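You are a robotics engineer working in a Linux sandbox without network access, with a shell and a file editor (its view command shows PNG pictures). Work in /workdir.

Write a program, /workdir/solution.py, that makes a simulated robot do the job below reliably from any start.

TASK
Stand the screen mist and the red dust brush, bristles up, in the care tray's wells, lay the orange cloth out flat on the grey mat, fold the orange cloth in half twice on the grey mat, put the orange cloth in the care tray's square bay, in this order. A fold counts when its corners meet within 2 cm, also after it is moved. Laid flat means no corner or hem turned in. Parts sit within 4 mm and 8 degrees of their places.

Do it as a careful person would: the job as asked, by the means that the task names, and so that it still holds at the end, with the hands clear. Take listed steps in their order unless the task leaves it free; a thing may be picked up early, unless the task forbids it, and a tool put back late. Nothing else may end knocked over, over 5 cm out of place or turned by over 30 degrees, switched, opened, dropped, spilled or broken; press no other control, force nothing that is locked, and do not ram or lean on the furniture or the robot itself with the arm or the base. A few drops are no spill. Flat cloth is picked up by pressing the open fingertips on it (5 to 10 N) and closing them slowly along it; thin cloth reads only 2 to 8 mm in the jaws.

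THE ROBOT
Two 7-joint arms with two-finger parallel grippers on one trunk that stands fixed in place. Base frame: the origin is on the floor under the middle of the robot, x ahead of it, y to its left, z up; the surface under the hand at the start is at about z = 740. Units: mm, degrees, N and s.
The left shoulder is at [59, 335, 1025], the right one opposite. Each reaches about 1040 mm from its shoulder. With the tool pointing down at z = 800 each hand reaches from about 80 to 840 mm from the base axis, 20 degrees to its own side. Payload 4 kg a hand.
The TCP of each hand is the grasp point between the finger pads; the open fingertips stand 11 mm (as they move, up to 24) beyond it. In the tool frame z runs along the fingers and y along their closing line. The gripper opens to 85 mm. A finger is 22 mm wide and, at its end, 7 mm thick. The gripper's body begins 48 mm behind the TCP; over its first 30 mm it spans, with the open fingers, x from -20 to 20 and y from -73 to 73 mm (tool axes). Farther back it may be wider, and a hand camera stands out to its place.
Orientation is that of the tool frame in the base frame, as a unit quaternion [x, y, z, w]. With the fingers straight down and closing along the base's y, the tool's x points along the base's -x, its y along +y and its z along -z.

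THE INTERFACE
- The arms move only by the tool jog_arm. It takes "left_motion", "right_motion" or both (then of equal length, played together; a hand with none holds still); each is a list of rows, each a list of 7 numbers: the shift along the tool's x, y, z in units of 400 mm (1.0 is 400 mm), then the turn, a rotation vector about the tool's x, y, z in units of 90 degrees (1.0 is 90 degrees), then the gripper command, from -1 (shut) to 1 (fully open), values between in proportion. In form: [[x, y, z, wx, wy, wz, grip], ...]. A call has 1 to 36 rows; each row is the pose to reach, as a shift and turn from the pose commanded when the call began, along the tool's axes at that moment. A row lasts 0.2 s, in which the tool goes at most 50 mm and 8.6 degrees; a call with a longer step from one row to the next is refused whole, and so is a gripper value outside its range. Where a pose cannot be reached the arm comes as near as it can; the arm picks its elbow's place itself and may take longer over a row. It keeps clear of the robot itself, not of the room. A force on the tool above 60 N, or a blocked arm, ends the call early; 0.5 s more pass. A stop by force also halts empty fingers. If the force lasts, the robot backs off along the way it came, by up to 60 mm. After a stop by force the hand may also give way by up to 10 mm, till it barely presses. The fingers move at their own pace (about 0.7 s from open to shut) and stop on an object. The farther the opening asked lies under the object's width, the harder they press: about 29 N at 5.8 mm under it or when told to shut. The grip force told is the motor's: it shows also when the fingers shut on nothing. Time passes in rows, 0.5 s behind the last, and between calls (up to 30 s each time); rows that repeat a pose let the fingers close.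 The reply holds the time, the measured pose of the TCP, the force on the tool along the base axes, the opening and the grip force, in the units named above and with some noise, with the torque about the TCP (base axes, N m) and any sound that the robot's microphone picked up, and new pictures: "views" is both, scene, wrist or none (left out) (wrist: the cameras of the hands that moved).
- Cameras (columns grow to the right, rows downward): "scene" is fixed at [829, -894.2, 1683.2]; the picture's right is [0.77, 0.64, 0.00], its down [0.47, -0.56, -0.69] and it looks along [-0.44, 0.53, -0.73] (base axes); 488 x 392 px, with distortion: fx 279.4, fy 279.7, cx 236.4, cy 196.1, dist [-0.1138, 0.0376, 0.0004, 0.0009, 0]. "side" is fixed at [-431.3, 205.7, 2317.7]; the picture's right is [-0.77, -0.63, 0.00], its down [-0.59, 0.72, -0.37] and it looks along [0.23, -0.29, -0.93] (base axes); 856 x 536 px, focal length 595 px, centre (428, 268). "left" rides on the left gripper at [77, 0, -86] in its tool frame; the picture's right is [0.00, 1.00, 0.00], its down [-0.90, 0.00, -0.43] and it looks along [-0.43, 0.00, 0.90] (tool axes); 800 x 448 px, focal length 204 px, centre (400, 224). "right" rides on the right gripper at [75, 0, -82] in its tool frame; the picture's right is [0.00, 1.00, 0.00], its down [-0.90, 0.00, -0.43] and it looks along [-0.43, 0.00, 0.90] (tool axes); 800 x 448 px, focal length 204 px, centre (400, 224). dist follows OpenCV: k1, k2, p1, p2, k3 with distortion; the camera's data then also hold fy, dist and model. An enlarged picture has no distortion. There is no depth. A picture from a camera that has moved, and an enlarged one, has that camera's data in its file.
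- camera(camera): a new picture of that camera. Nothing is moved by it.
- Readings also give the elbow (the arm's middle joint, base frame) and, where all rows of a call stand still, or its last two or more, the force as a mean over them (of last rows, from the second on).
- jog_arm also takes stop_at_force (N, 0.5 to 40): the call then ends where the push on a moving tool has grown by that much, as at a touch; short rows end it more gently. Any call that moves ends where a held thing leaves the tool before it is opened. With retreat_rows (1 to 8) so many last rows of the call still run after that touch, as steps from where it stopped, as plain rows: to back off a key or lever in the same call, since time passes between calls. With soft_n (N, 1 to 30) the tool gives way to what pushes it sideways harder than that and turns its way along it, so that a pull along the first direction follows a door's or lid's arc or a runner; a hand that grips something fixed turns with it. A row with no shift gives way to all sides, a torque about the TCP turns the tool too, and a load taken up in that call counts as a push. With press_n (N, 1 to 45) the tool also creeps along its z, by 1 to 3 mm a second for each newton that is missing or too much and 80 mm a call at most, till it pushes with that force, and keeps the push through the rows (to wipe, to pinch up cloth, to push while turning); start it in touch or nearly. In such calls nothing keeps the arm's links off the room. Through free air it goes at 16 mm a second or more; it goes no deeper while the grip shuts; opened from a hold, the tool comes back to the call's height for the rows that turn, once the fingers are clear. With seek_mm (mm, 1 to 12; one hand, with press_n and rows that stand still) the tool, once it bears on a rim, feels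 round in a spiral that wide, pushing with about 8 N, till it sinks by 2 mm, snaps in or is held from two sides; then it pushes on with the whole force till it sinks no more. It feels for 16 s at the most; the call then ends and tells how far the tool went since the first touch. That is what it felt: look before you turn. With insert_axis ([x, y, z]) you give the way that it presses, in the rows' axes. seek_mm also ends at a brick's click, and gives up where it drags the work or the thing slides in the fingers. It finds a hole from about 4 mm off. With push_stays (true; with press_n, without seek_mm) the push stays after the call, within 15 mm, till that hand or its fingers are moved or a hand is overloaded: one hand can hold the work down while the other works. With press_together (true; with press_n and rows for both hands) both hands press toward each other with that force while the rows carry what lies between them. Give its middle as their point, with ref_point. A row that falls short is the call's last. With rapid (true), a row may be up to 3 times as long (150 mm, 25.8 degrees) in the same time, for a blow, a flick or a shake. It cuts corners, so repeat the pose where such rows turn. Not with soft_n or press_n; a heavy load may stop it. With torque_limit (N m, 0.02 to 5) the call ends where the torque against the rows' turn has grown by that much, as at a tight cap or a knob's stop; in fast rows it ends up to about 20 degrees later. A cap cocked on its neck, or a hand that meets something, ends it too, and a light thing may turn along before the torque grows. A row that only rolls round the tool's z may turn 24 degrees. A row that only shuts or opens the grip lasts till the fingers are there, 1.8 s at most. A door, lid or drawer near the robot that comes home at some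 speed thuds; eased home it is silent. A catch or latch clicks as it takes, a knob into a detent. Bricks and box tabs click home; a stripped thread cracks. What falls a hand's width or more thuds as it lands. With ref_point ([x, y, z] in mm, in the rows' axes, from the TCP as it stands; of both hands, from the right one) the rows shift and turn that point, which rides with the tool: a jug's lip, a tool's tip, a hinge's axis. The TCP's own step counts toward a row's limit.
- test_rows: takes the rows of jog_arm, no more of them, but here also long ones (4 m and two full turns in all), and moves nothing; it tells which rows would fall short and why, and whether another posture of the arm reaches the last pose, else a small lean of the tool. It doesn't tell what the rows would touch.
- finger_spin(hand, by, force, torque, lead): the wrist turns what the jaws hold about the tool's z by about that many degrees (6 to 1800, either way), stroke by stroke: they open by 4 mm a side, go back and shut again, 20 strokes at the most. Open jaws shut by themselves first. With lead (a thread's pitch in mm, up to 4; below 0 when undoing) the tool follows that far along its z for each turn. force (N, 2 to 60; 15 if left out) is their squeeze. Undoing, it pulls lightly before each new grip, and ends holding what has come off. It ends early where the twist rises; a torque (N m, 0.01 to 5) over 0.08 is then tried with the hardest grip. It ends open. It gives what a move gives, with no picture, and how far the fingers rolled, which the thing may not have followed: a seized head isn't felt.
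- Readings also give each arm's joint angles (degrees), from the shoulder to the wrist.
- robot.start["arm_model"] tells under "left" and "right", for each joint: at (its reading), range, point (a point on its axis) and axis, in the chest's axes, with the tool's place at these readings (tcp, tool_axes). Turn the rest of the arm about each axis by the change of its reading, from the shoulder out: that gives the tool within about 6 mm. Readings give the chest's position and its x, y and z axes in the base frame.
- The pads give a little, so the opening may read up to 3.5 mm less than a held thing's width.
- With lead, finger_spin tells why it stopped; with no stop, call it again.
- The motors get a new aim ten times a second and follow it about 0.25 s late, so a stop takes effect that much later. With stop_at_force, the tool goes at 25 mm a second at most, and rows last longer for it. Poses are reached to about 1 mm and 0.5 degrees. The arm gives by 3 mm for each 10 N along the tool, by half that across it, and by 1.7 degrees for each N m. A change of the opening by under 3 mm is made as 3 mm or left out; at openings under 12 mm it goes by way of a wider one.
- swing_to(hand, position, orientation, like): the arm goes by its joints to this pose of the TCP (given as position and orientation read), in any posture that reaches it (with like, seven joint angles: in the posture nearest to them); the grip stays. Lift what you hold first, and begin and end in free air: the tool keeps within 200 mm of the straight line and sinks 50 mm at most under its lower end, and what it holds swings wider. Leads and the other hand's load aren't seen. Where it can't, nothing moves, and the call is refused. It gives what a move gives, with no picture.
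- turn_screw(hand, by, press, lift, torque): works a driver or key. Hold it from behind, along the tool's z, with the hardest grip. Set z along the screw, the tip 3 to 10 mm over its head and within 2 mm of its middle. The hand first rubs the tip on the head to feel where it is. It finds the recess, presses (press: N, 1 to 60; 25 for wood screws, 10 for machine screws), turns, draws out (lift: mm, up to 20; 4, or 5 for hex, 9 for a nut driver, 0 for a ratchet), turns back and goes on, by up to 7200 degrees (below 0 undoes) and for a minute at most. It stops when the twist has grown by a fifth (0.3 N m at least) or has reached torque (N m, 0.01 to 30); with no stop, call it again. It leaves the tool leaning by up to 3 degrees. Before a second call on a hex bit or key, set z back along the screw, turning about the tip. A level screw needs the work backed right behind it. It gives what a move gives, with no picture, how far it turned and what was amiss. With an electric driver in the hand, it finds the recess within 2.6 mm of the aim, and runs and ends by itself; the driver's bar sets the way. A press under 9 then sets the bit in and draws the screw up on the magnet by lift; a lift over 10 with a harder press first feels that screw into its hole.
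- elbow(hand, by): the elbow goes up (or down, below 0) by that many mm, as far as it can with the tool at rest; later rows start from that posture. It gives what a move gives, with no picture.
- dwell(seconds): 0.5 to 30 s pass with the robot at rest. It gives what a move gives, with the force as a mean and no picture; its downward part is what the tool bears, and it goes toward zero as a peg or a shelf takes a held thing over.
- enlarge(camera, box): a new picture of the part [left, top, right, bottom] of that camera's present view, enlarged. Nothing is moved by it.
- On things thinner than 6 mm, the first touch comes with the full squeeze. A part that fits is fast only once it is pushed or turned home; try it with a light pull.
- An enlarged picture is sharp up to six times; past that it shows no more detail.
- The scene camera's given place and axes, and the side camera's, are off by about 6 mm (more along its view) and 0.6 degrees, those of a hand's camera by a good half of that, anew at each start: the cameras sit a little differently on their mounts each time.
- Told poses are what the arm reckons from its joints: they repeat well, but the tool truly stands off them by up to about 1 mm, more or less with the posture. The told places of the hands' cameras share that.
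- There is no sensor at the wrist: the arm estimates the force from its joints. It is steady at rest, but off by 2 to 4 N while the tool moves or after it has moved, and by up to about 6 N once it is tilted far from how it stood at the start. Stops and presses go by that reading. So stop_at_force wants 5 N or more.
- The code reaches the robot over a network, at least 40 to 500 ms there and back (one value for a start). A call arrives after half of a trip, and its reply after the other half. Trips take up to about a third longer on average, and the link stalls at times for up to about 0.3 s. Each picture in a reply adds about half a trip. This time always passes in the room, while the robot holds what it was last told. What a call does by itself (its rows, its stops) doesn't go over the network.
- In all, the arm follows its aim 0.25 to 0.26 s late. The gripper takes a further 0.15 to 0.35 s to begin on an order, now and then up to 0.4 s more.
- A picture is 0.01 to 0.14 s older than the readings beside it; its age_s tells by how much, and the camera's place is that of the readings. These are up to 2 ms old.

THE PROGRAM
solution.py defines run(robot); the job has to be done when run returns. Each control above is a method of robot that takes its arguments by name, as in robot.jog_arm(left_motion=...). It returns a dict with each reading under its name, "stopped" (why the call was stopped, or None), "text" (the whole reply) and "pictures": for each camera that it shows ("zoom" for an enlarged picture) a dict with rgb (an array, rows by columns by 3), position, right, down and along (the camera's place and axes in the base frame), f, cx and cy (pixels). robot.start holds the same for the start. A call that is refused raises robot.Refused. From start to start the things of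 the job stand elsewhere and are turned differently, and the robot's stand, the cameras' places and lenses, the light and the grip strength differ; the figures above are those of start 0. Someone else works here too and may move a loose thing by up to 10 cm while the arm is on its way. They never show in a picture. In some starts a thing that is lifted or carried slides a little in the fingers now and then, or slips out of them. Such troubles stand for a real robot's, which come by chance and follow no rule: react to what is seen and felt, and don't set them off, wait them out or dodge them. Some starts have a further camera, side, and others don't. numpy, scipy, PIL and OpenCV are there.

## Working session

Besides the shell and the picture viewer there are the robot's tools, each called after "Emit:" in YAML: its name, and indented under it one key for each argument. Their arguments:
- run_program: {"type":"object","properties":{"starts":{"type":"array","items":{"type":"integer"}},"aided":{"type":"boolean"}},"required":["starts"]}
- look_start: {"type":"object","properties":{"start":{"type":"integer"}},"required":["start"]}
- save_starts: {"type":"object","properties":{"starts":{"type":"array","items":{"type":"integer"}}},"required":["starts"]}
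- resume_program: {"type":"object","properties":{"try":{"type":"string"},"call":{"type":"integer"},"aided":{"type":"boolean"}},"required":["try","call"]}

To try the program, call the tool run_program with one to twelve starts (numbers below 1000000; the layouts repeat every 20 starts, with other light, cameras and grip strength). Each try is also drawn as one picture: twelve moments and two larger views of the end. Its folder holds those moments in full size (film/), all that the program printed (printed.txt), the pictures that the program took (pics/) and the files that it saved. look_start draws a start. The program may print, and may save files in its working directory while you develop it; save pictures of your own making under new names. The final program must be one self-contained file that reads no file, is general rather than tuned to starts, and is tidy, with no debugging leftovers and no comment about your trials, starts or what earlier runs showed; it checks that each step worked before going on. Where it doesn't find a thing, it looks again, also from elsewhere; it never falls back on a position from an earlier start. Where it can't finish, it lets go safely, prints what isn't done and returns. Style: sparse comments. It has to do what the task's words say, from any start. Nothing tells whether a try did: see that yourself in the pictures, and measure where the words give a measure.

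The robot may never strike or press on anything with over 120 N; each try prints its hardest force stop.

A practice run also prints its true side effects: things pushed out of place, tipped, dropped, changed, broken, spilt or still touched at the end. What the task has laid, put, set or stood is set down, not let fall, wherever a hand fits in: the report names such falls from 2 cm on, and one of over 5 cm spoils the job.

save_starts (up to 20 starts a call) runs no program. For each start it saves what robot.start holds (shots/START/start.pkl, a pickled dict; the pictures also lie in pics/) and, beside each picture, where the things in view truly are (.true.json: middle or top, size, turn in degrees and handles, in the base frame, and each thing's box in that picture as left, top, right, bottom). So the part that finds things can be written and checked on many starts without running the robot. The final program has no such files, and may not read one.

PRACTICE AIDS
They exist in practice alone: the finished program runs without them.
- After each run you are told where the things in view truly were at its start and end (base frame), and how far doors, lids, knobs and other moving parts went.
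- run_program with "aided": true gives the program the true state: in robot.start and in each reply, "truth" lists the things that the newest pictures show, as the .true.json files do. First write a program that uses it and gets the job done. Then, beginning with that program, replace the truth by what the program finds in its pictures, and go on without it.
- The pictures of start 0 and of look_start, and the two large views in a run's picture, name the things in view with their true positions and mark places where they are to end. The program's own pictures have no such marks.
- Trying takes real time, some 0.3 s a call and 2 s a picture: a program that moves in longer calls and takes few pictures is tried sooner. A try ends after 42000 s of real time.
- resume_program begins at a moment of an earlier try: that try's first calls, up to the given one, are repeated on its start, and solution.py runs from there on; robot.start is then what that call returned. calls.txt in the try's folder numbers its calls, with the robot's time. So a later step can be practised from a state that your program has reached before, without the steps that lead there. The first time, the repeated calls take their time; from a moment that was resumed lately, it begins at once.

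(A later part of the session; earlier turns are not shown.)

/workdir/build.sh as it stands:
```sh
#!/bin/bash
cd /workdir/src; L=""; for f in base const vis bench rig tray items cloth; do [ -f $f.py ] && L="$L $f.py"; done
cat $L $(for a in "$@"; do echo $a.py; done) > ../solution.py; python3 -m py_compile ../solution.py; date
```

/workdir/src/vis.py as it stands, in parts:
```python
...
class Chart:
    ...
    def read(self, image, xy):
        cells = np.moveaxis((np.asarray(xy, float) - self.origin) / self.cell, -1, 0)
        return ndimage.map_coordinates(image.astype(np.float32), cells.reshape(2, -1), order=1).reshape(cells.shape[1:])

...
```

```bash
cd /workdir && cat src/base.py src/const.py src/vis.py
```

```text
import cv2
import numpy as np
from scipy import ndimage, optimize
from scipy.spatial.transform import Rotation

HANDS = ("left", "right")
SIDE = {"left": 1.0, "right": -1.0}
UP = np.array([0.0, 0.0, 1.0])


def vec(*a):
    return np.array(a, float)


def norm(v):
    return float(np.linalg.norm(v))


def unit(v):
    return np.asarray(v, float) / max(norm(v), 1e-9)


def at(xy, z):
    return vec(xy[0], xy[1], z)


def heading(v):
    return float(np.degrees(np.arctan2(v[1], v[0])))


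def toward(angle):
    return vec(np.cos(np.radians(angle)), np.sin(np.radians(angle)))


def wrap(angle, period=360.0):
    return (angle + period / 2) % period - period / 2


def turn_of(tilt):
    """Tool rotation for (yaw, pitch, roll); all zero is fingers down with the camera on the far side."""
    yaw, pitch, roll = (tuple(tilt) + (0.0, 0.0))[:3]
    return Rotation.from_euler("ZXY", [yaw, roll, -pitch], degrees=True) * Rotation.from_euler("x", np.pi)


def tilt_of(rotation):
    yaw, roll, pitch = (rotation * Rotation.from_euler("x", np.pi)).as_euler("ZXY", degrees=True)
    return vec(yaw, -pitch, roll)


class Arm:
    """Kinematics of one arm, from the model that the robot gives."""

    def __init__(self, start, hand):
        model = start["arm_model"][hand]
        chest, axes = np.array(start["chest position"]), np.array(start["chest axes"])
        self.zero = np.array(model["at"])
        self.range = np.array(model["range"])
        self.points = np.array(model["point"]) @ axes + chest
        self.axes = np.array(model["axis"]) @ axes
        self.tcp = np.array(model["tcp"]) @ axes + chest
        self.tool = (np.array(model["tool_axes"]) @ axes).T
        self.shoulder = self.points[1]
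        self.length = norm(self.points[3] - self.points[1]) + norm(self.points[5] - self.points[3])
        self.hand_length = norm(self.tcp - self.points[5])
        self.home = vec(0, 25, 0, 90, 0, 65, 0)

    def forward(self, joints):
        p, tool = self.tcp, self.tool
        turns = Rotation.from_rotvec(self.axes * (joints - self.zero)[:, None], degrees=True).as_matrix()
        for point, turn in zip(self.points[::-1], turns[::-1]):
            p, tool = point + turn @ (p - point), turn @ tool
        return p, tool

    def posture(self, p, tilt):
        """Joint angles near the home posture for a pose, and the miss in mm."""
        goal = turn_of(tilt).as_matrix()

        def miss(q):
            tcp, tool = self.forward(q)
            return np.r_[tcp - p, 200 * (tool - goal).ravel(), 0.02 * (q - self.home)]

        fit = optimize.least_squares(miss, self.home, bounds=(self.range[:, 0] + 2, self.range[:, 1] - 2), max_nfev=40)
        return fit.x, norm(fit.fun[:12])

    def slack(self, p, tilt):
        """How much farther the arm could stretch at this pose."""
        return self.length - norm(p - turn_of(tilt).apply([0, 0, self.hand_length]) - self.shoulder)


class Rig:
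    """Moves the hands to poses in the base frame and keeps the newest readings."""

    def __init__(self, robot):
        self.robot = robot
        self.now = dict(robot.start)
        self.arms = {h: Arm(robot.start, h) for h in HANDS}
        self.opening = {h: 0.0 if self.now[h + "_grip_force"] > 5 else min(85.0, self.width(h)) for h in HANDS}

    def call(self, name, **kw):
        reply = getattr(self.robot, name)(**kw)
        self.now.update(reply)
        return reply

    def pos(self, h):
        return np.array(self.now[h + "_position"], float)

    def rot(self, h):
        return Rotation.from_quat(self.now[h + "_orientation"])

    def tilt(self, h):
        return tilt_of(self.rot(h))

    def width(self, h):
        return self.now[h + "_grip_width"]

    def force(self, h):
        return np.array(self.now[h + "_contact_force"], float)

    def swing(self, h, p, tilt):
        joints, _ = self.arms[h].posture(p, tilt)
        try:
            self.call("swing_to", hand=h, position=p.tolist(), orientation=turn_of(tilt).as_quat().tolist(),
                      like=joints.tolist())
        except self.robot.Refused:
            return False
        return norm(self.pos(h) - p) < 20

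    def plan(self, paths, step, turn):
        """Cuts paths of (position, tilt, opening) into rows that the hands play together; None keeps a value."""
        last = {h: (self.pos(h), self.tilt(h), self.opening[h]) for h in paths}
        out = {h: [] for h in paths}
        for i in range(max(len(path) for path in paths.values())):
            goal, count = {}, 1
            for h, path in paths.items():
                p, tilt, w = (tuple(path[min(i, len(path) - 1)]) + (None, None))[:3]
                p = last[h][0] if p is None else p
                tilt = last[h][1] if tilt is None else np.r_[tilt, 0, 0][:3]
                goal[h] = (p, tilt, last[h][2] if w is None else w)
                change = np.abs(tilt - last[h][1])
                count = max(count, norm(p - last[h][0]) / step, (np.hypot(*change[:2]) + change[2]) / turn)
            shares = np.linspace(0, 1, int(np.ceil(count)) + 1)[1:]
            for h in paths:
                (p0, t0, _), (p1, t1, w) = last[h], goal[h]
                out[h] += [(p0 + (p1 - p0) * s, t0 + (t1 - t0) * s, w) for s in shares]
            last = goal
        return out

    def run(self, paths, step=48.0, turn=8.2, hold=0, **kw):
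        """Plays the paths; tells whether every hand got to the end of its own."""
        plan = {h: rows + rows[-1:] * hold for h, rows in self.plan(paths, step, turn).items()}
        for i in range(0, len(next(iter(plan.values()))), 36):
            motions = {}
            for h, rows in plan.items():
                p0, back = self.pos(h), self.rot(h).inv()
                motions[h + "_motion"] = [np.r_[back.apply(p - p0) / 400,
                                                (back * turn_of(tilt)).as_rotvec(degrees=True) / 90,
                                                np.clip(w / 42.5 - 1, -1, 1)].tolist()
                                          for p, tilt, w in rows[i:i + 36]]
            try:
                reply = self.call("jog_arm", **motions, **kw)
            except self.robot.Refused:
                return False
            arrived = not reply["stopped"]
            for h, rows in plan.items():
                p, tilt, self.opening[h] = rows[i:i + 36][-1]
                off = np.degrees((self.rot(h).inv() * turn_of(tilt)).magnitude())
                arrived &= "press_n" in kw or (norm(self.pos(h) - p) < 8 and off < 4)
            if not arrived:
                return False
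        return True

    def go(self, h, p=None, tilt=None, w=None, **kw):
        return self.run({h: [(p, tilt, w)]}, **kw)


BENCH_Z = 740.0
MAT_HALF = vec(190, 200)


class GiveUp(Exception):
    pass


def project(pic, points):
    d = np.asarray(points, float) - pic["position"]
    depth = np.maximum(d @ pic["along"], 1e-3)
    x, y = (d @ pic["right"]) / depth, (d @ pic["down"]) / depth
    if pic.get("dist") is not None:
        k1, k2, p1, p2, k3 = pic["dist"]
        r2 = np.minimum(x * x + y * y, 6.0)
        grow = 1 + r2 * (k1 + r2 * (k2 + r2 * k3))
        x, y = x * grow + 2 * p1 * x * y + p2 * (r2 + 2 * x * x), y * grow + 2 * p2 * x * y + p1 * (r2 + 2 * y * y)
    return np.stack([pic["cx"] + pic["f"] * x, pic["cy"] + pic.get("fy", pic["f"]) * y], -1)


def lift_to(xy, z):
    xy = np.asarray(xy, float)
    return np.concatenate([xy, np.broadcast_to(z, xy.shape[:-1])[..., None]], -1)


def sample(pic, image, points):
    """The image's values where the points show; NaN outside the picture."""
    uv = project(pic, points) - 0.5
    return ndimage.map_coordinates(image, [uv[..., 1], uv[..., 0]], order=1, cval=np.nan)


def remounted(pic, fix):
    """The picture with its camera shifted (mm) and turned (degrees) along its own axes."""
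    axes = np.array([pic["right"], pic["down"], pic["along"]])
    right, down, along = Rotation.from_rotvec(fix[3:], degrees=True).as_matrix().T @ axes
    return dict(pic, position=pic["position"] + fix[:3] @ axes, right=right, down=down, along=along)


def channels(rgb, blur=0.7):
    return np.moveaxis(cv2.GaussianBlur(rgb.astype(np.float32), (0, 0), blur), -1, 0)


def warmth(rgb, blur=0.7):
    """Below zero on the green bench, near zero on grey, above zero on orange and red."""
    r, g, _ = channels(rgb, blur)
    return (r - g) / (r + g + 8)


def green(rgb):
    r, g, b = channels(rgb)
    return (g - r > 0.14 * (r + g + 8)) & (g > b)


def grey(rgb):
    r, g, b = channels(rgb)
    return (np.abs(r - g) < 0.1 * (r + g)) & (np.abs(b - g) < 0.16 * (b + g)) & (g > 48)


def orange(rgb):
    r, g, b = channels(rgb)
    return (r - g > 0.12 * (r + g + 8)) & (r - b > 0.18 * (r + b + 8)) & (g > 0.3 * r)


def disc(radius):
    size = 2 * int(round(radius)) + 1
    return cv2.getStructuringElement(cv2.MORPH_ELLIPSE, (size, size))


def morph(mask, how, radius):
    return cv2.morphologyEx(mask.astype(np.uint8), how, disc(radius)) > 0


def largest(mask):
    labels, count = ndimage.label(mask)
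    return labels == 1 + np.argmax(np.bincount(labels.ravel())[1:]) if count else mask


def hull_of(mask):
    out = np.zeros(mask.shape, np.uint8)
    if mask.any():
        cv2.fillConvexPoly(out, cv2.convexHull(cv2.findNonZero(mask.astype(np.uint8))), 1)
    return out > 0


class Chart:
    """A grid on a level; rows run along x, columns along y."""

    def __init__(self, middle, half, z, cell=1.0):
        self.cell, self.z = cell, z
        self.origin = np.asarray(middle[:2], float) - half
        self.shape = tuple((2 * np.asarray(half) / cell).astype(int) + 1)
        self.xy = self.origin + np.moveaxis(np.indices(self.shape), 0, -1) * cell

    def draw(self, pic, image=None, z=None):
        uv = project(pic, lift_to(self.xy, self.z if z is None else z)).clip(-9, 9999).astype(np.float32) - 0.5
        return cv2.remap(pic["rgb"] if image is None else image, uv[..., 0], uv[..., 1], cv2.INTER_LINEAR)

    def mask(self, pic, test, z=None):
        return self.draw(pic, test(pic["rgb"]).astype(np.float32), z) > 0.5

    def read(self, image, xy):
        cells = np.moveaxis((np.asarray(xy, float) - self.origin) / self.cell, -1, 0)
        return ndimage.map_coordinates(image.astype(np.float32), cells.reshape(2, -1), order=1).reshape(cells.shape[1:])

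    def outline(self, mask):
        """The border of the mask as points 1 mm apart, counterclockwise."""
        found, _ = cv2.findContours(mask.astype(np.uint8), cv2.RETR_EXTERNAL, cv2.CHAIN_APPROX_NONE)
        line = self.origin + max(found, key=len)[:, 0, ::-1] * self.cell
        if cv2.contourArea(line.astype(np.float32), True) < 0:
            line = line[::-1]
        line = ndimage.gaussian_filter1d(line, 1.0 / self.cell, axis=0, mode="wrap")
        line = np.vstack([line, line[:1]])
        run = np.r_[0, np.cumsum(np.linalg.norm(np.diff(line, axis=0), axis=1))]
        return np.stack([np.interp(np.arange(0, run[-1]), run, line[:, k]) for k in (0, 1)], 1)


class Frame:
    """A place and heading on the bench, with half a length and half a width."""

    def __init__(self, middle, angle, half=(0.0, 0.0)):
        self.middle, self.angle, self.half = np.array(middle[:2], float), float(angle), np.array(half, float)
        self.axes = np.array([toward(angle), toward(angle + 90)])

    @classmethod
    def around(cls, points, near=0.0):
        box = cv2.boxPoints(cv2.minAreaRect(np.asarray(points, np.float32))).astype(float)
        frame = cls(box.mean(0), near + wrap(heading(box[1] - box[0]) - near, 90))
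        frame.half = np.abs(frame.local(box)).mean(0)
        return frame

    def world(self, *uv):
        return self.middle + np.asarray(uv[0] if len(uv) == 1 else uv, float) @ self.axes

    def local(self, xy):
        return (np.asarray(xy, float)[..., :2] - self.middle) @ self.axes.T

    def outside(self, xy):
        return (np.abs(self.local(xy)) - self.half).max(-1)

    def corners(self, margin=0.0):
        return self.world(np.array([[-1, -1], [1, -1], [1, 1], [-1, 1]]) * (self.half + margin))
```

```bash
cd /workdir && cat src/bench.py src/rig.py src/cloth.py
```

```text
def find_mat(pics, z):
    """The wide plain grey patch within the green bench."""
    chart = Chart(vec(650, 0), vec(500, 750), z, 3.0)
    bench = sum(chart.mask(pic, green).astype(int) for pic in pics)
    plain = sum(chart.mask(pic, grey).astype(int) for pic in pics)
    inside = hull_of(morph(bench > 0, cv2.MORPH_OPEN, 4))
    patch = inside & (plain > 0) & (bench == 0)
    room = ndimage.distance_transform_edt(morph(patch, cv2.MORPH_CLOSE, 1)) * chart.cell
    if room.max() < 115:
        return None
    seed = chart.xy[np.unravel_index(room.argmax(), room.shape)]
    worth = np.where(bench > 0, -2.0, patch * 1.0)
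    across = np.linspace(-1, 1, 41)
    ring = np.vstack([np.c_[across, across * 0 + s] for s in (-1, 1)] + [np.c_[across * 0 + s, across] for s in (-1, 1)])
    shifts = np.moveaxis(np.mgrid[-90:91:5, -90:91:5], 0, -1).reshape(-1, 1, 2)
    best = (-np.inf, None)
    for angle in range(-44, 46, 2):
        frame = Frame(seed, angle, MAT_HALF)
        fit = (chart.read(worth, frame.world(ring * (MAT_HALF - 7)) + shifts)
               + chart.read(bench > 0, frame.world(ring * (MAT_HALF + 7)) + shifts)).mean(1)
        if fit.max() > best[0]:
            best = (fit.max(), Frame(seed + shifts[fit.argmax(), 0], angle, MAT_HALF))
    return best[1] if best[0] > 0.7 else None


def mat_edge(pic, mat, z, reach):
    """Points on the level z where the picture turns from the mat's grey to the bench's green."""
    tone, is_grey, is_green = warmth(pic["rgb"]), grey(pic["rgb"]) * 1.0, green(pic["rgb"]) * 1.0
    steps = np.arange(-reach, reach + 0.1, 0.25)
    points = []
    for axis in (0, 1):
        for sign in (-1, 1):
            for along in np.linspace(-0.85, 0.85, 30) * mat.half[1 - axis]:
                uv = np.full((len(steps), 2), along)
                uv[:, axis] = sign * (mat.half[axis] + steps)
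                line = lift_to(mat.world(uv), z)
                values = sample(pic, tone, line)
                if np.isnan(values).any() or sample(pic, is_grey, line[:12]).min() < 0.9 \
                        or sample(pic, is_green, line[-12:]).min() < 0.9:
                    continue
                share = np.clip((values - values[-12:].mean()) / (values[:12].mean() - values[-12:].mean()), 0, 1)
                if np.abs(share - 0.5).mean() > 0.3:
                    points.append(line[min(int(round(share.sum() - 0.5)), len(line) - 1)])
    return np.array(points).reshape(-1, 3)


def fit_mounts(views, mat, z):
    """Refines the mat, the bench's height and both hand cameras' mounts from views of the mat's edge."""
    x = np.r_[mat.middle, mat.angle, mat.half, z, np.zeros(12)]
    prior = np.r_[np.full(3, 1e3), 5, 5, 8, np.tile([3, 3, 3, 0.4, 0.4, 0.4], 2)]
    start = x.copy()

    def unpack(x):
        return Frame(x[:2], x[2], x[3:5]), x[5], {"left": x[6:12], "right": x[12:]}

    def axes_of(pic):
        return np.array([pic["right"], pic["down"], pic["along"]])

    for reach in (16, 9):
        mat, z, fixes = unpack(x)
        seen = []
        for hand, raw in views:
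            pic = remounted(raw, fixes[hand])
            seen.append((hand, raw, (mat_edge(pic, mat, z, reach) - pic["position"]) @ axes_of(pic).T))

        def miss(x):
            mat, z, fixes = unpack(x)
            out = [(x - start) / prior]
            for hand, raw, local in seen:
                pic = remounted(raw, fixes[hand])
                d = local @ axes_of(pic)
                out.append(mat.outside(pic["position"] + d * (z - pic["position"][2]) / d[:, 2:]) / 2.0)
            return np.concatenate(out)

        x = optimize.least_squares(miss, x, loss="soft_l1", f_scale=0.5, x_scale=np.minimum(prior, 3)).x
    return unpack(x)


class Eyes(Rig):
    """The rig with its hand cameras, calibrated on the mat."""

    def __init__(self, robot):
        super().__init__(robot)
        self.fixes = {h: np.zeros(6) for h in HANDS}
        self.z = BENCH_Z
        self.mat = None

    def raw_picture(self, h):
        return self.call("camera", camera=h)["pictures"][h]

    def picture(self, h, points=None):
        """A picture of the hand's camera, enlarged to the points if there are any."""
        if points is None:
            return remounted(self.raw_picture(h), self.fixes[h])
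        first = self.robot.start["pictures"][h]
        carry = self.rot(h) * Rotation.from_quat(self.robot.start[h + "_orientation"]).inv()
        camera = dict(first, **{k: carry.apply(np.array(first[k])) for k in ("right", "down", "along")})
        camera["position"] = self.pos(h) + carry.apply(first["position"] - self.robot.start[h + "_position"])
        uv, size = project(camera, points), np.array(first["rgb"].shape[1::-1])
        low = np.clip(uv.min(0), 0, size - 40)
        box = np.r_[low, np.clip(uv.max(0), low + 40, size)].astype(int).tolist()
        return remounted(self.call("enlarge", camera=h, box=box)["pictures"]["zoom"], self.fixes[h])

    def rest_pose(self, h):
        return vec(470, 260 * SIDE[h], 1070), (0, 12)

    def reachable(self, h, p, yaw, lean=0.0, spare=18.0):
        """The tilt for this yaw that leans away from the shoulder just enough to reach p."""
        arm = self.arms[h]
        away = toward(heading(p - arm.shoulder))
        for extra in np.arange(0, 75, 2.0):
            tilt = tilt_of(Rotation.from_rotvec(at((away[1], -away[0]), 0) * extra, degrees=True) * turn_of((yaw, lean)))
            wrist = p - turn_of(tilt).apply([0, 0, arm.hand_length]) - arm.shoulder
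            rise = np.degrees(np.arcsin(wrist[2] / norm(wrist)))
            bend = np.degrees(np.arccos(min(1.0, norm(wrist) / arm.length))) * 1.15
            if arm.slack(p, tilt) > spare and 90 + rise - bend - lean - extra < 105:
                break
        return tilt

    def survey(self):
        """Brings both arms to their working posture, finds the mat and calibrates the cameras on it."""
        for h in HANDS:
            p, tilt = self.rest_pose(h)
            if not self.swing(h, p, tilt):
                self.go(h, p, self.tilt(h))
                self.swing(h, p + vec(40, 60 * SIDE[h], 40), tilt)
        views = []
        for shift in (vec(0, 0, 0), vec(130, 0, 30), vec(30, 200, 60), vec(30, -200, 60)):
            self.run({h: [(self.rest_pose(h)[0] + shift, (0, 12), 85)] for h in HANDS})
            views += [(h, self.raw_picture(h)) for h in HANDS]
            self.mat = find_mat([pic for _, pic in views], self.z)
            if self.mat:
                break
        else:
            raise GiveUp("the grey mat was not found")
        for back, out, height, yaw, pitch in ((40, 200, 210, -70, 5), (90, 190, 190, 0, 35), (90, 150, 240, 60, 0)):
            paths = {}
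            for h in HANDS:
                p = at(self.mat.world(-back, out * SIDE[h]), self.z + height)
                p[0] = max(p[0], 420 + 2 * pitch)
                paths[h] = [(p, self.reachable(h, p, yaw * SIDE[h], pitch))]
            self.run(paths, hold=1)
            views += [(h, self.raw_picture(h)) for h in HANDS]
        self.mat, self.z, self.fixes = fit_mounts(views, self.mat, self.z)


def tip_length(opening):
    """How far the fingertips stand beyond the TCP."""
    return np.sqrt(57 ** 2 - (opening / 2 - 6) ** 2) - 33


def to_tip(tilt, opening):
    """From the TCP to the lowest edge of the fingertips."""
    x, _, z = turn_of(tilt).as_matrix().T
    return z * tip_length(opening) - x * 11 * np.clip(x[2] * 10, -1, 1)


class Pinch:
    """One finger stays at the anchor; the other starts span away along out and gathers the cloth toward it."""

    def __init__(self, anchor, out, span):
        self.anchor, self.out, self.span = np.array(anchor[:2], float), unit(out), span

    def middle(self, opening):
        return self.anchor + self.out * opening / 2


class Cloth(Eyes):

    def pinch_tilt(self, h, pinch):
        """Both fingertips level, closing along the pinch, pitched as far as the reach needs."""
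        p = at(pinch.middle(pinch.span), self.z + 24)
        away = heading(p - self.arms[h].shoulder)
        yaw = away + wrap(heading(pinch.out) + 90 - away, 180)
        for pitch in np.arange(0, 41, 2.0):
            if self.arms[h].slack(p + UP * 40, (yaw, pitch)) > 12:
                break
        return vec(yaw, pitch, 0)

    def pinch(self, pinches, press=8):
        tilts = {h: self.pinch_tilt(h, k) for h, k in pinches.items()}

        def pose(h, opening, height):
            k = pinches[h]
            return at(k.middle(opening), self.z + height) - to_tip(tilts[h], k.span), tilts[h], opening

        self.run({h: [pose(h, k.span, 95)] for h, k in pinches.items()})
        self.run({h: [pose(h, k.span, 20), pose(h, k.span, 3)] for h, k in pinches.items()}, step=30)
        self.run({h: [(None,)] for h in pinches}, hold=3, press_n=press)
        count = int(max(k.span for k in pinches.values()) / 6)
        self.run({h: [(self.pos(h) + at(k.middle(w) - k.middle(k.span), 0), None, w)
                      for w in np.linspace(k.span, 0, count + 1)[1:]] for h, k in pinches.items()},
                 hold=3, press_n=press)
        self.run({h: [(self.pos(h) + UP * 25,)] for h in pinches}, step=13)
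        return {h: self.width(h) > 0.7 for h in pinches}

    def overview(self, hands=HANDS, shift=0.0):
        paths = {}
        for h in hands:
            p = at(self.mat.world(-90, shift + 170 * SIDE[h] * (len(hands) - 1)), self.z + 320)
            paths[h] = [(at(self.pos(h), max(self.pos(h)[2], self.z + 130)),), (p, self.reachable(h, p, self.mat.angle, 8), 85)]
        self.run(paths, hold=1)
        area = Frame(self.mat.world(-15, shift), self.mat.angle, (225, 330))
        return [self.picture(h, lift_to(area.corners(), self.z)) for h in hands]

    def silhouette(self, pics):
        chart = Chart(self.mat.world(0, -100), vec(330, 480), self.z + 1)
        mask = np.all([chart.mask(pic, orange) for pic in pics], 0)
        return chart.outline(largest(morph(mask, cv2.MORPH_OPEN, 1)))
```

```bash
cd /workdir && cat src/dev.py src/guard.py src/exp6.py mock.py kv.py lib.py
```

```text
import time as _time, pickle as _pickle
T0=_time.time()
def log(*a):
    with open('log.txt','a') as f: f.write(' '.join(str(x) for x in a)+'\n')
print=log
def thing(g,name='orange cloth'):
    for t in g.now.get('truth') or []:
        if t['name'] == name:
            return t
def ints(v): return np.round(np.array(v,float)).astype(int).tolist()
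_N=[0]
_call=Rig.call
def _logged(self,name,**kw):
    import sys
    f=sys._getframe(1); st=[]
    while f and len(st)<8:
        st.append(f.f_code.co_name); f=f.f_back
    st=[s for s in st if s not in('run','go','picture','raw_picture','<listcomp>','<dictcomp>','<module>','_run_code','_run_module_as_main','wrapped')]
    try:
        r=_call(self,name,**kw)
    except self.robot.Refused as e:
        log('   REFUSED',name,'/'.join(st[:2]),e); raise
    _N[0]+=1
    s=f"#{_N[0]} {r.get('time_s')}s/{_time.time()-T0:.0f} {name[:4]} {'<'.join(st[:2])}"
    if name not in('camera','enlarge'):
        for h in HANDS:
            if h+'_motion' in kw or kw.get('hand')==h:
                s+=f" | {h[0]} {ints(self.pos(h))} {ints(self.tilt(h))} w{self.width(h)} F{ints(self.force(h))}"
    t=thing(self)
    if t and (name!='jog_arm' or getattr(self,'mat',None) is not None): s+=f" C{ints(t['own_corners'])} {t['lies_open']}"
    if r.get('stopped'): s+=' STOP '+r['stopped'][:70]
    for l in r.get('text','').split('\n'):
        if 'reach' in l or 'sound' in l or 'heard' in l: s+=' !! '+l[:150]
    log(s.replace(', ',','))
    for c,pic in (r.get('pictures') or {}).items():
        h=kw.get('camera',c)
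        d=dict(pic); d['rgb']=cv2.imencode('.png',pic['rgb'][:,:,::-1])[1]; d['hand']=h
        d['fix']=getattr(self,'fixes',{}).get(h); d['z']=getattr(self,'z',740)
        m=getattr(self,'mat',None); d['mat']=None if m is None else (m.middle,m.angle,m.half)
        d['now']={k:v for k,v in self.now.items() if k not in('pictures','text')}
        _pickle.dump(d,open(f"k{_N[0]:03d}_{st[0]}_{h[0]}.pkl",'wb'))
    return r
Rig.call=_logged

_LP=[[496.5, 220.5, 982.7], [423.0, 181.3, 1081.8], [492.5, 230.8, 1057.7], [421.0, 185.7, 1076.3], [485.5, 396.7, 1055.6], [537.0, 272.3, 976.4], [422.7, 181.4, 1084.9], [482.7, 249.8, 1027.5], [474.1, 265.2, 1056.4], [541.6, 315.7, 978.0], [489.2, 355.9, 1081.4], [511.3, 363.3, 1003.5], [493.0, 328.9, 1016.8], [483.8, 247.8, 1065.2], [469.6, 272.5, 1011.9], [501.0, 319.5, 1053.9], [517.4, 165.9, 1002.7], [485.1, 245.6, 1035.5], [482.4, 250.6, 1047.6], [525.1, 509.6, 1039.6]]
def start_index(robot):
    return int(np.argmin(np.linalg.norm(np.array(_LP)-np.array(robot.start['left_position']),axis=1)))

_run=run
def run(robot):
    try: _run(robot)
    except Exception:
        import traceback; log('CRASH',traceback.format_exc())

def corner_at(line,p,k=22):
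    n=len(line); i=np.argmin(np.linalg.norm(line-p[:2],axis=1))
    return line[i],unit(line[(i+k)%n]-line[i]),unit(line[(i-k)%n]-line[i])

def lay_two(g, d, outs, spans, H=300):
    m=g.mat; z=g.z
    ang=heading(g.pos('left')-g.pos('right')); rot=wrap(m.angle+90-ang)
    yaws={h:g.tilt(h)[0]+rot for h in HANDS}
    yaws={h:float(np.clip(y,-110,110)) for h,y in yaws.items()}
    def pose(h,u,ht):
        tipp=at(m.world(u,SIDE[h]*d/2),z+ht); t=g.reachable(h,tipp+UP*24,yaws[h])
        return tipp-turn_of(t).apply([0,0,24]),t
    g.run({h:[(g.pos(h)+UP*200,),pose(h,60,H+50),pose(h,190,H+40)] for h in HANDS},step=40,hold=2)
    g.run({h:[pose(h,130,H-20),pose(h,-80,70),pose(h,-135,12),pose(h,-150,4)] for h in HANDS},step=30)
    g.picture('left')
    g.run({h:[(None,)] for h in HANDS},hold=3,press_n=5)
    paths={}
    for h in HANDS:
        o=at(toward(heading(outs[h])+rot),0)
        paths[h]=[(g.pos(h)+o*w/2,None,w) for w in np.linspace(0,spans[h],7)[1:]]
    g.run(paths,hold=1,press_n=5)

def run(robot):
    g = Cloth(robot); k=start_index(robot)
    g.survey(); m=g.mat; z=g.z
    log('mat',m.middle,m.angle,m.half,z,{h:f.round(2).tolist() for h,f in g.fixes.items()})
    g.go('left',*g.rest_pose('left'))
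    for span in (45,60,80):
        pics=g.overview(['right'],-250); line=g.silhouette(pics)
        c=np.array(thing(g)['own_corners'])
        tp,e1,e2=corner_at(line,c[1],16); b=unit(e1+e2)
        pk=Pinch(tp+b*(span+8),-b,span)
        held=g.pinch({'right':pk})['right']; log('HEAP',span,held)
        if held: break
    else: return
    yaw=g.tilt('right')[0]
    def pose(v,ht):
        p=at(m.world(-40,v),z+ht); return p,g.reachable('right',p,yaw)
    g.run({'right':[(g.pos('right')+UP*200,),pose(40,440),pose(160,430)],'left':[(at(m.world(-120,400),1100),)]},step=40,hold=2)
    g.run({'right':[pose(100,370),pose(-160,100),pose(-230,40),pose(-260,32)]},step=32)
    A=g.pos('right')[:2]
    for span in (50,65,80):
        pics=g.overview(['left'],0); line=g.silhouette(pics)
        r=np.linalg.norm(line-A,axis=1); C=line[r.argmax()]; ax=unit(C-A); off=(line-A)@vec(-ax[1],ax[0])
        best=None
        for s in(-1,1):
            sc=np.where(r>200,s*off/np.maximum(r,1)+0.0004*r,-9); i=sc.argmax()
            if best is None or r[i]<r[best]: best=i
        tp,e1,e2=corner_at(line,line[best]); b=unit(e1+e2)
        log('KITE A',ints(A),'C',ints(C),'P',ints(tp),r[best],heading(b))
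        pk2=Pinch(tp+b*(span+8),-b,span)
        held=g.pinch({'left':pk2})['left']; log('KITE',span,held)
        if held: break
    else: return
    d=norm(pk2.anchor-A)-5
    lay_two(g,d,{'left':pk2.out,'right':pk.out},{'left':pk2.span,'right':pk.span},330)
    pics=g.overview()
"""Kinematic stand-in for smoke tests: flat rendering, no physics."""
import sys,os,pickle,json,glob,runpy,numpy as np,cv2
from scipy.spatial.transform import Rotation as R
class Robot:
    class Refused(Exception): pass
    def __init__(s,k,ns):
        s.start=pickle.load(open(f'/workdir/shots/{k}/start.pkl','rb')); T={}
        for f in glob.glob(f'/workdir/shots/{k}/pics/*.true.json'):
            for t in json.load(open(f))['things']: T[t['name']]=t
        s.T=T; s.start['truth']=list(T.values()); s.ns=ns
        s.p={h:np.array(s.start[h+'_position']) for h in('left','right')}
        s.r={h:R.from_quat(s.start[h+'_orientation']) for h in s.p}; s.w={h:85. for h in s.p}; s.t=0
        s.cam={h:{k:s.r[h].inv().apply(np.array(s.start['pictures'][h][k])-(s.p[h] if k=='position' else 0)) for k in('position','right','down','along')} for h in s.p}
        s.arm={h:ns['Arm'](s.start,h) for h in s.p}
        c=np.array(T['orange cloth']['centre'][:2]); s.poly=c+np.array([[-80,0],[0,-110],[80,0],[0,110]])
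        m=np.array(T['grey mat']['top'][:2]); s.m=m
        mode=os.environ.get('CLOTH','')
        if mode=='flat': s.poly=m+np.array([[-1,-1],[1,-1],[1,1],[-1,1]])*148
        if mode=='half': s.poly=m+np.array([[-1,-1],[0,-1],[0,1],[-1,1]])*148
        if mode=='kite': s.poly=m+np.array([[-40,-250],[50,60],[-40,140],[-130,60]])
    def reply(s,pics=None):
        d={'stopped':None,'text':'','time_s':round(s.t,1),'truth':s.start['truth'],'pictures':pics or {}}
        for h in s.p:
            d.update({h+'_position':s.p[h].tolist(),h+'_orientation':s.r[h].as_quat().tolist(),h+'_grip_width':max(s.w[h],float(os.environ.get('W',2))),h+'_grip_force':0,h+'_contact_force':[0,0,0],h+'_joint angles':[0,25,0,90,0,65,0]})
        return d
    def jog_arm(s,**kw):
        for h in s.p:
            rows=kw.get(h+'_motion')
            if rows is None: continue
            rows=np.array(rows); assert len(rows)<=36
            st=np.diff(np.vstack([np.zeros(7),rows]),axis=0); rr=R.from_rotvec(np.vstack([np.zeros(3),rows[:,3:6]])*90,degrees=True)
            if np.linalg.norm(st[:,:3],axis=1).max()*400>50.01 or np.degrees((rr[:-1].inv()*rr[1:]).magnitude()).max()>8.6: print('refused'); raise s.Refused('step')
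            P=s.p[h]+s.r[h].apply(rows[:,:3]*400); Rs=s.r[h]*rr[1:]
            for i in sorted({len(rows)//3,2*len(rows)//3,len(rows)-1}):
                q,miss=s.arm[h].posture(P[i],s.ns['tilt_of'](Rs[i]))
                if miss>2: print('UNREACHABLE',h,P[i].round(),s.ns['tilt_of'](Rs[i]).round(),q.round(),round(miss))
            s.p[h]=P[-1]; s.r[h]=Rs[-1]; s.w[h]=(rows[-1,6]+1)*42.5; n=len(rows)
        s.t+=n*.2+.7
        return s.reply()
    def swing_to(s,hand,position,orientation,like=None):
        s.p[hand]=np.array(position); s.r[hand]=R.from_quat(orientation); s.t+=8; return s.reply()
    def dwell(s,seconds): s.t+=seconds; return s.reply()
    def elbow(s,hand,by): return s.reply()
    def render(s,h,f,cx,cy):
        p={k:s.r[h].apply(v)+(s.p[h] if k=='position' else 0) for k,v in s.cam[h].items()}; p.update(f=f,cx=cx,cy=cy)
        v,u=np.mgrid[:448,:800]+.5; d=p['along']+((u-cx)/f)[...,None]*p['right']+((v-cy)/f)[...,None]*p['down']
        xy=(p['position']+d*(740-p['position'][2])/np.minimum(d[...,2:],-1e-3))[...,:2]; q=xy-s.m
        im=np.full((448,800,3),(110,100,90),np.uint8)
        im[(q[...,0]>-222)&(q[...,0]<480)&(q[...,1]<455)&(q[...,1]>-1400)]=(50,95,72)
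        im[(abs(q[...,0])<190)&(abs(q[...,1])<200)]=(125,125,128)
        ins=np.ones((448,800),bool)
        for a,b in zip(s.poly,np.roll(s.poly,-1,0)): ins&=(b[0]-a[0])*(xy[...,1]-a[1])-(b[1]-a[1])*(xy[...,0]-a[0])>0
        im[ins]=(170,85,30); p['rgb']=im; return p
    def camera(s,camera): return s.reply({camera:s.render(camera,204.5,400,224)})
    def enlarge(s,camera,box):
        k=min(800/(box[2]-box[0]),448/(box[3]-box[1]))
        return s.reply({'zoom':s.render(camera,204.5*k,400-((box[0]+box[2])/2-400)*k,224-((box[1]+box[3])/2-224)*k)})
os.makedirs('/workdir/tmp/mock',exist_ok=True); os.chdir('/workdir/tmp/mock')
for k in sys.argv[1:]:
    for f in glob.glob('*'): os.remove(f)
    ns=runpy.run_path('/workdir/solution.py'); print('start',k); r=Robot(int(k),ns); ns['run'](r); print('sim time',round(r.t))
    if os.path.exists('log.txt'): os.system("grep -A30 CRASH log.txt")
import pickle,glob,cv2,numpy as np,re,sys
from mont import mont
def load(f):
    d=pickle.load(open(f,'rb')); d['bgr']=cv2.imdecode(d['rgb'],1); d['rgb']=np.ascontiguousarray(d['bgr'][:,:,::-1]); d['file']=f; return d
def files(pat):
    return sorted(glob.glob('/workdir/runs/'+pat),key=lambda f:(int(re.search(r'runs/(\d+)',f)[1]),int(re.search(r'start(\d+)',f)[1]),f))
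def proj(pic,P):
    d=np.asarray(P,float)-pic['position']
    return np.stack([pic['cx']+pic['f']*(d@pic['right'])/(d@pic['along']),pic['cy']+pic['f']*(d@pic['down'])/(d@pic['along'])],-1)
def truth(d,name='orange cloth'):
    for t in d['now'].get('truth') or []:
        if t['name']==name: return t
def marked(d):
    im=d['bgr'].copy(); t=truth(d)
    if t:
        for i,(u,v) in enumerate(proj(d,t['own_corners'])):
            if abs(u)<5000 and abs(v)<5000:
                cv2.circle(im,(int(u),int(v)),7,(255,255,0),1); cv2.putText(im,str(i),(int(u)+8,int(v)),0,0.6,(255,255,0),2)
    return im
def label(f): return re.search(r'start(\d+)',f)[1]+' '+f.split('/')[-1][1:-4]
if __name__=='__main__':
    fs=[]
    for p in sys.argv[3:]: fs+=files(p)
    if len(sys.argv)>4: fs=sorted(fs,key=lambda f:(int(re.search(r'runs/(\d+)',f)[1]),int(re.search(r'start(\d+)',f)[1]),f))
    cv2.imwrite('/workdir/tmp/a.png',mont([marked(load(f)) for f in fs],int(sys.argv[1]),int(sys.argv[2]),[label(f) for f in fs]))
import os
for _f in ['base','const','vis','bench','rig','tray','items','cloth']:
    _p=f'/workdir/src/{_f}.py'
    if os.path.exists(_p): exec(compile(open(_p).read(),_p,'exec'))
from kv import load,files,truth,label,marked
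from mont import mont
import pickle,time,json,glob
```

```bash
cd /workdir && python3 - <<'E'
s=open('mock.py').read()
s=s.replace("mode=os.environ.get('CLOTH','')","mode=os.environ.get('CLOTH',''); s.heap=s.poly; s.npic=0")
s=s.replace("for a,b in zip(s.poly,np.roll(s.poly,-1,0))","s.npic+=1; poly=s.heap if s.npic<=int(os.environ.get('NH',9)) else s.poly\n        for a,b in zip(poly,np.roll(poly,-1,0))")
open('mock.py','w').write(s)
E
./build.sh dev exp6 guard; CLOTH=kite python3 mock.py 1 14 19 3; cat tmp/mock/log.txt | cut -c1-150
```

```text
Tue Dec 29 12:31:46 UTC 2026
start 1
sim time 77
start 14
sim time 78
start 19
sim time 77
start 3
sim time 78
#1 8s/0 swin swing<survey | l [470,260,1070] [0,12,0] w85.0 F[0,0,0] C[[520,-378,741],[492,-467,741],[503,-344,788],[572,-273,741]] 0.22
#2 16s/0 swin swing<survey | r [470,-260,1070] [0,12,0] w85.0 F[0,0,0] C[[520,-378,741],[492,-467,741],[503,-344,788],[572,-273,741]] 0.22
#3 16.9s/0 jog_ survey | l [470,260,1070] [0,12,0] w85.0 F[0,0,0] | r [470,-260,1070] [0,12,0] w85.0 F[0,0,0]
#4 16.9s/0 came survey C[[520,-378,741],[492,-467,741],[503,-344,788],[572,-273,741]] 0.22
#5 16.9s/0 came survey C[[520,-378,741],[492,-467,741],[503,-344,788],[572,-273,741]] 0.22
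#6 19.6s/2 jog_ survey | l [573,108,950] [-70,5,0] w85.0 F[0,0,0] | r [573,-292,950] [70,5,0] w85.0 F[0,0,0] C[[520,-378,741],[492,-467,741],[503,-344
#7 19.6s/2 came survey C[[520,-378,741],[492,-467,741],[503,-344,788],[572,-273,741]] 0.22
#8 19.6s/2 came survey C[[520,-378,741],[492,-467,741],[503,-344,788],[572,-273,741]] 0.22
#9 22.5s/3 jog_ survey | l [523,98,930] [0,35,0] w85.0 F[0,0,0] | r [523,-282,930] [0,35,0] w85.0 F[0,0,0] C[[520,-378,741],[492,-467,741],[503,-344,7
#10 22.5s/3 came survey C[[520,-378,741],[492,-467,741],[503,-344,788],[572,-273,741]] 0.22
#11 22.5s/3 came survey C[[520,-378,741],[492,-467,741],[503,-344,788],[572,-273,741]] 0.22
#12 25.2s/3 jog_ survey | l [523,58,980] [60,0,0] w85.0 F[0,0,0] | r [523,-242,980] [-60,0,0] w85.0 F[0,0,0] C[[520,-378,741],[492,-467,741],[503,-344
#13 25.2s/3 came survey C[[520,-378,741],[492,-467,741],[503,-344,788],[572,-273,741]] 0.22
#14 25.2s/3 came survey C[[520,-378,741],[492,-467,741],[503,-344,788],[572,-273,741]] 0.22
mat [618.02423801 -94.99832817] -0.027333706920387463 [190.42171523 200.28746368] 739.9473288309462 {'left': [0.38, 0.23, -0.18, 0.05, -0.05, -0.04], 
#15 27.5s/4 jog_  | l [470,260,1070] [0,12,0] w85.0 F[0,0,0] C[[520,-378,741],[492,-467,741],[503,-344,788],[572,-273,741]] 0.22
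#16 30.2s/4 jog_ overview | r [528,-345,1060] [0,8,0] w85.0 F[0,0,0] C[[520,-378,741],[492,-467,741],[503,-344,788],[572,-273,741]] 0.22
#17 30.2s/4 enla overview C[[520,-378,741],[492,-467,741],[503,-344,788],[572,-273,741]] 0.22
#18 32.3s/4 jog_ pinch | r [523,-444,857] [-54,0,0] w45.0 F[0,0,0] C[[520,-378,741],[492,-467,741],[503,-344,788],[572,-273,741]] 0.22
#19 33.8s/4 jog_ pinch | r [523,-444,765] [-54,0,0] w45.0 F[0,0,0] C[[520,-378,741],[492,-467,741],[503,-344,788],[572,-273,741]] 0.22
#20 35.3s/4 jog_ pinch | r [523,-444,765] [-54,0,0] w45.0 F[0,0,0] C[[520,-378,741],[492,-467,741],[503,-344,788],[572,-273,741]] 0.22
#21 38.0s/4 jog_ pinch | r [541,-431,765] [-54,0,0] w2.0 F[0,0,0] C[[520,-378,741],[492,-467,741],[503,-344,788],[572,-273,741]] 0.22
#22 39.1s/4 jog_ pinch | r [541,-431,790] [-54,0,0] w2.0 F[0,0,0] C[[520,-378,741],[492,-467,741],[503,-344,788],[572,-273,741]] 0.22
HEAP 45 True
#23 44.2s/4 jog_  | l [498,305,1100] [0,12,0] w85.0 F[0,0,0] | r [578,65,1170] [-54,0,18] w2.0 F[0,0,0] C[[520,-378,741],[492,-467,741],[503,-344,788]
#24 48.7s/4 jog_  | r [578,-355,772] [-54,0,0] w2.0 F[0,0,0] C[[520,-378,741],[492,-467,741],[503,-344,788],[572,-273,741]] 0.22
#25 51.6s/4 jog_ overview | l [528,-95,1060] [0,8,0] w85.0 F[0,0,0] C[[520,-378,741],[492,-467,741],[503,-344,788],[572,-273,741]] 0.22
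#26 51.6s/4 enla overview C[[520,-378,741],[492,-467,741],[503,-344,788],[572,-273,741]] 0.22
KITE A [578, -355] C [578, 44] P [490, -39] 328.3282107688336 -11.237055115718201
#27 54.9s/5 jog_ pinch | l [522,-45,856] [-101,0,0] w50.0 F[0,0,0] C[[520,-378,741],[492,-467,741],[503,-344,788],[572,-273,741]] 0.22
#28 56.4s/5 jog_ pinch | l [522,-45,764] [-101,0,0] w50.0 F[0,0,0] C[[520,-378,741],[492,-467,741],[503,-344,788],[572,-273,741]] 0.22
#29 57.9s/5 jog_ pinch | l [522,-45,764] [-101,0,0] w50.0 F[0,0,0] C[[520,-378,741],[492,-467,741],[503,-344,788],[572,-273,741]] 0.22
#30 60.8s/5 jog_ pinch | l [547,-50,764] [-101,0,0] w2.0 F[0,0,0] C[[520,-378,741],[492,-467,741],[503,-344,788],[572,-273,741]] 0.22
#31 61.9s/5 jog_ pinch | l [547,-50,789] [-101,0,0] w2.0 F[0,0,0] C[[520,-378,741],[492,-467,741],[503,-344,788],[572,-273,741]] 0.22
KITE 50 True
#32 66.0s/5 jog_ lay_two | l [795,61,1129] [-106,2,36] w2.0 F[0,0,0] | r [796,-247,1131] [-56,13,27] w2.0 F[0,0,0] C[[520,-378,741],[492,-467,741],[50
#33 70.3s/5 jog_ lay_two | l [468,56,768] [-107,0,0] w2.0 F[0,0,0] | r [468,-246,768] [-59,0,0] w2.0 F[0,0,0] C[[520,-378,741],[492,-467,741],[503,-34
#34 70.3s/5 came lay_two C[[520,-378,741],[492,-467,741],[503,-344,788],[572,-273,741]] 0.22
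#35 71.8s/5 jog_ lay_two | l [468,56,768] [-107,0,0] w2.0 F[0,0,0] | r [468,-246,768] [-59,0,0] w2.0 F[0,0,0] C[[520,-378,741],[492,-467,741],[503,-34
#36 73.9s/5 jog_ lay_two | l [444,63,768] [-107,0,0] w50.0 F[0,0,0] | r [449,-257,768] [-59,0,0] w45.0 F[0,0,0] C[[520,-378,741],[492,-467,741],[503,-
#37 78.2s/5 jog_ overview | l [528,75,1060] [0,8,0] w85.0 F[0,0,0] | r [528,-265,1060] [0,8,0] w85.0 F[0,0,0] C[[520,-378,741],[492,-467,741],[503,-34
#38 78.2s/6 enla overview C[[520,-378,741],[492,-467,741],[503,-344,788],[572,-273,741]] 0.22
#39 78.2s/6 enla overview C[[520,-378,741],[492,-467,741],[503,-344,788],[572,-273,741]] 0.22
```

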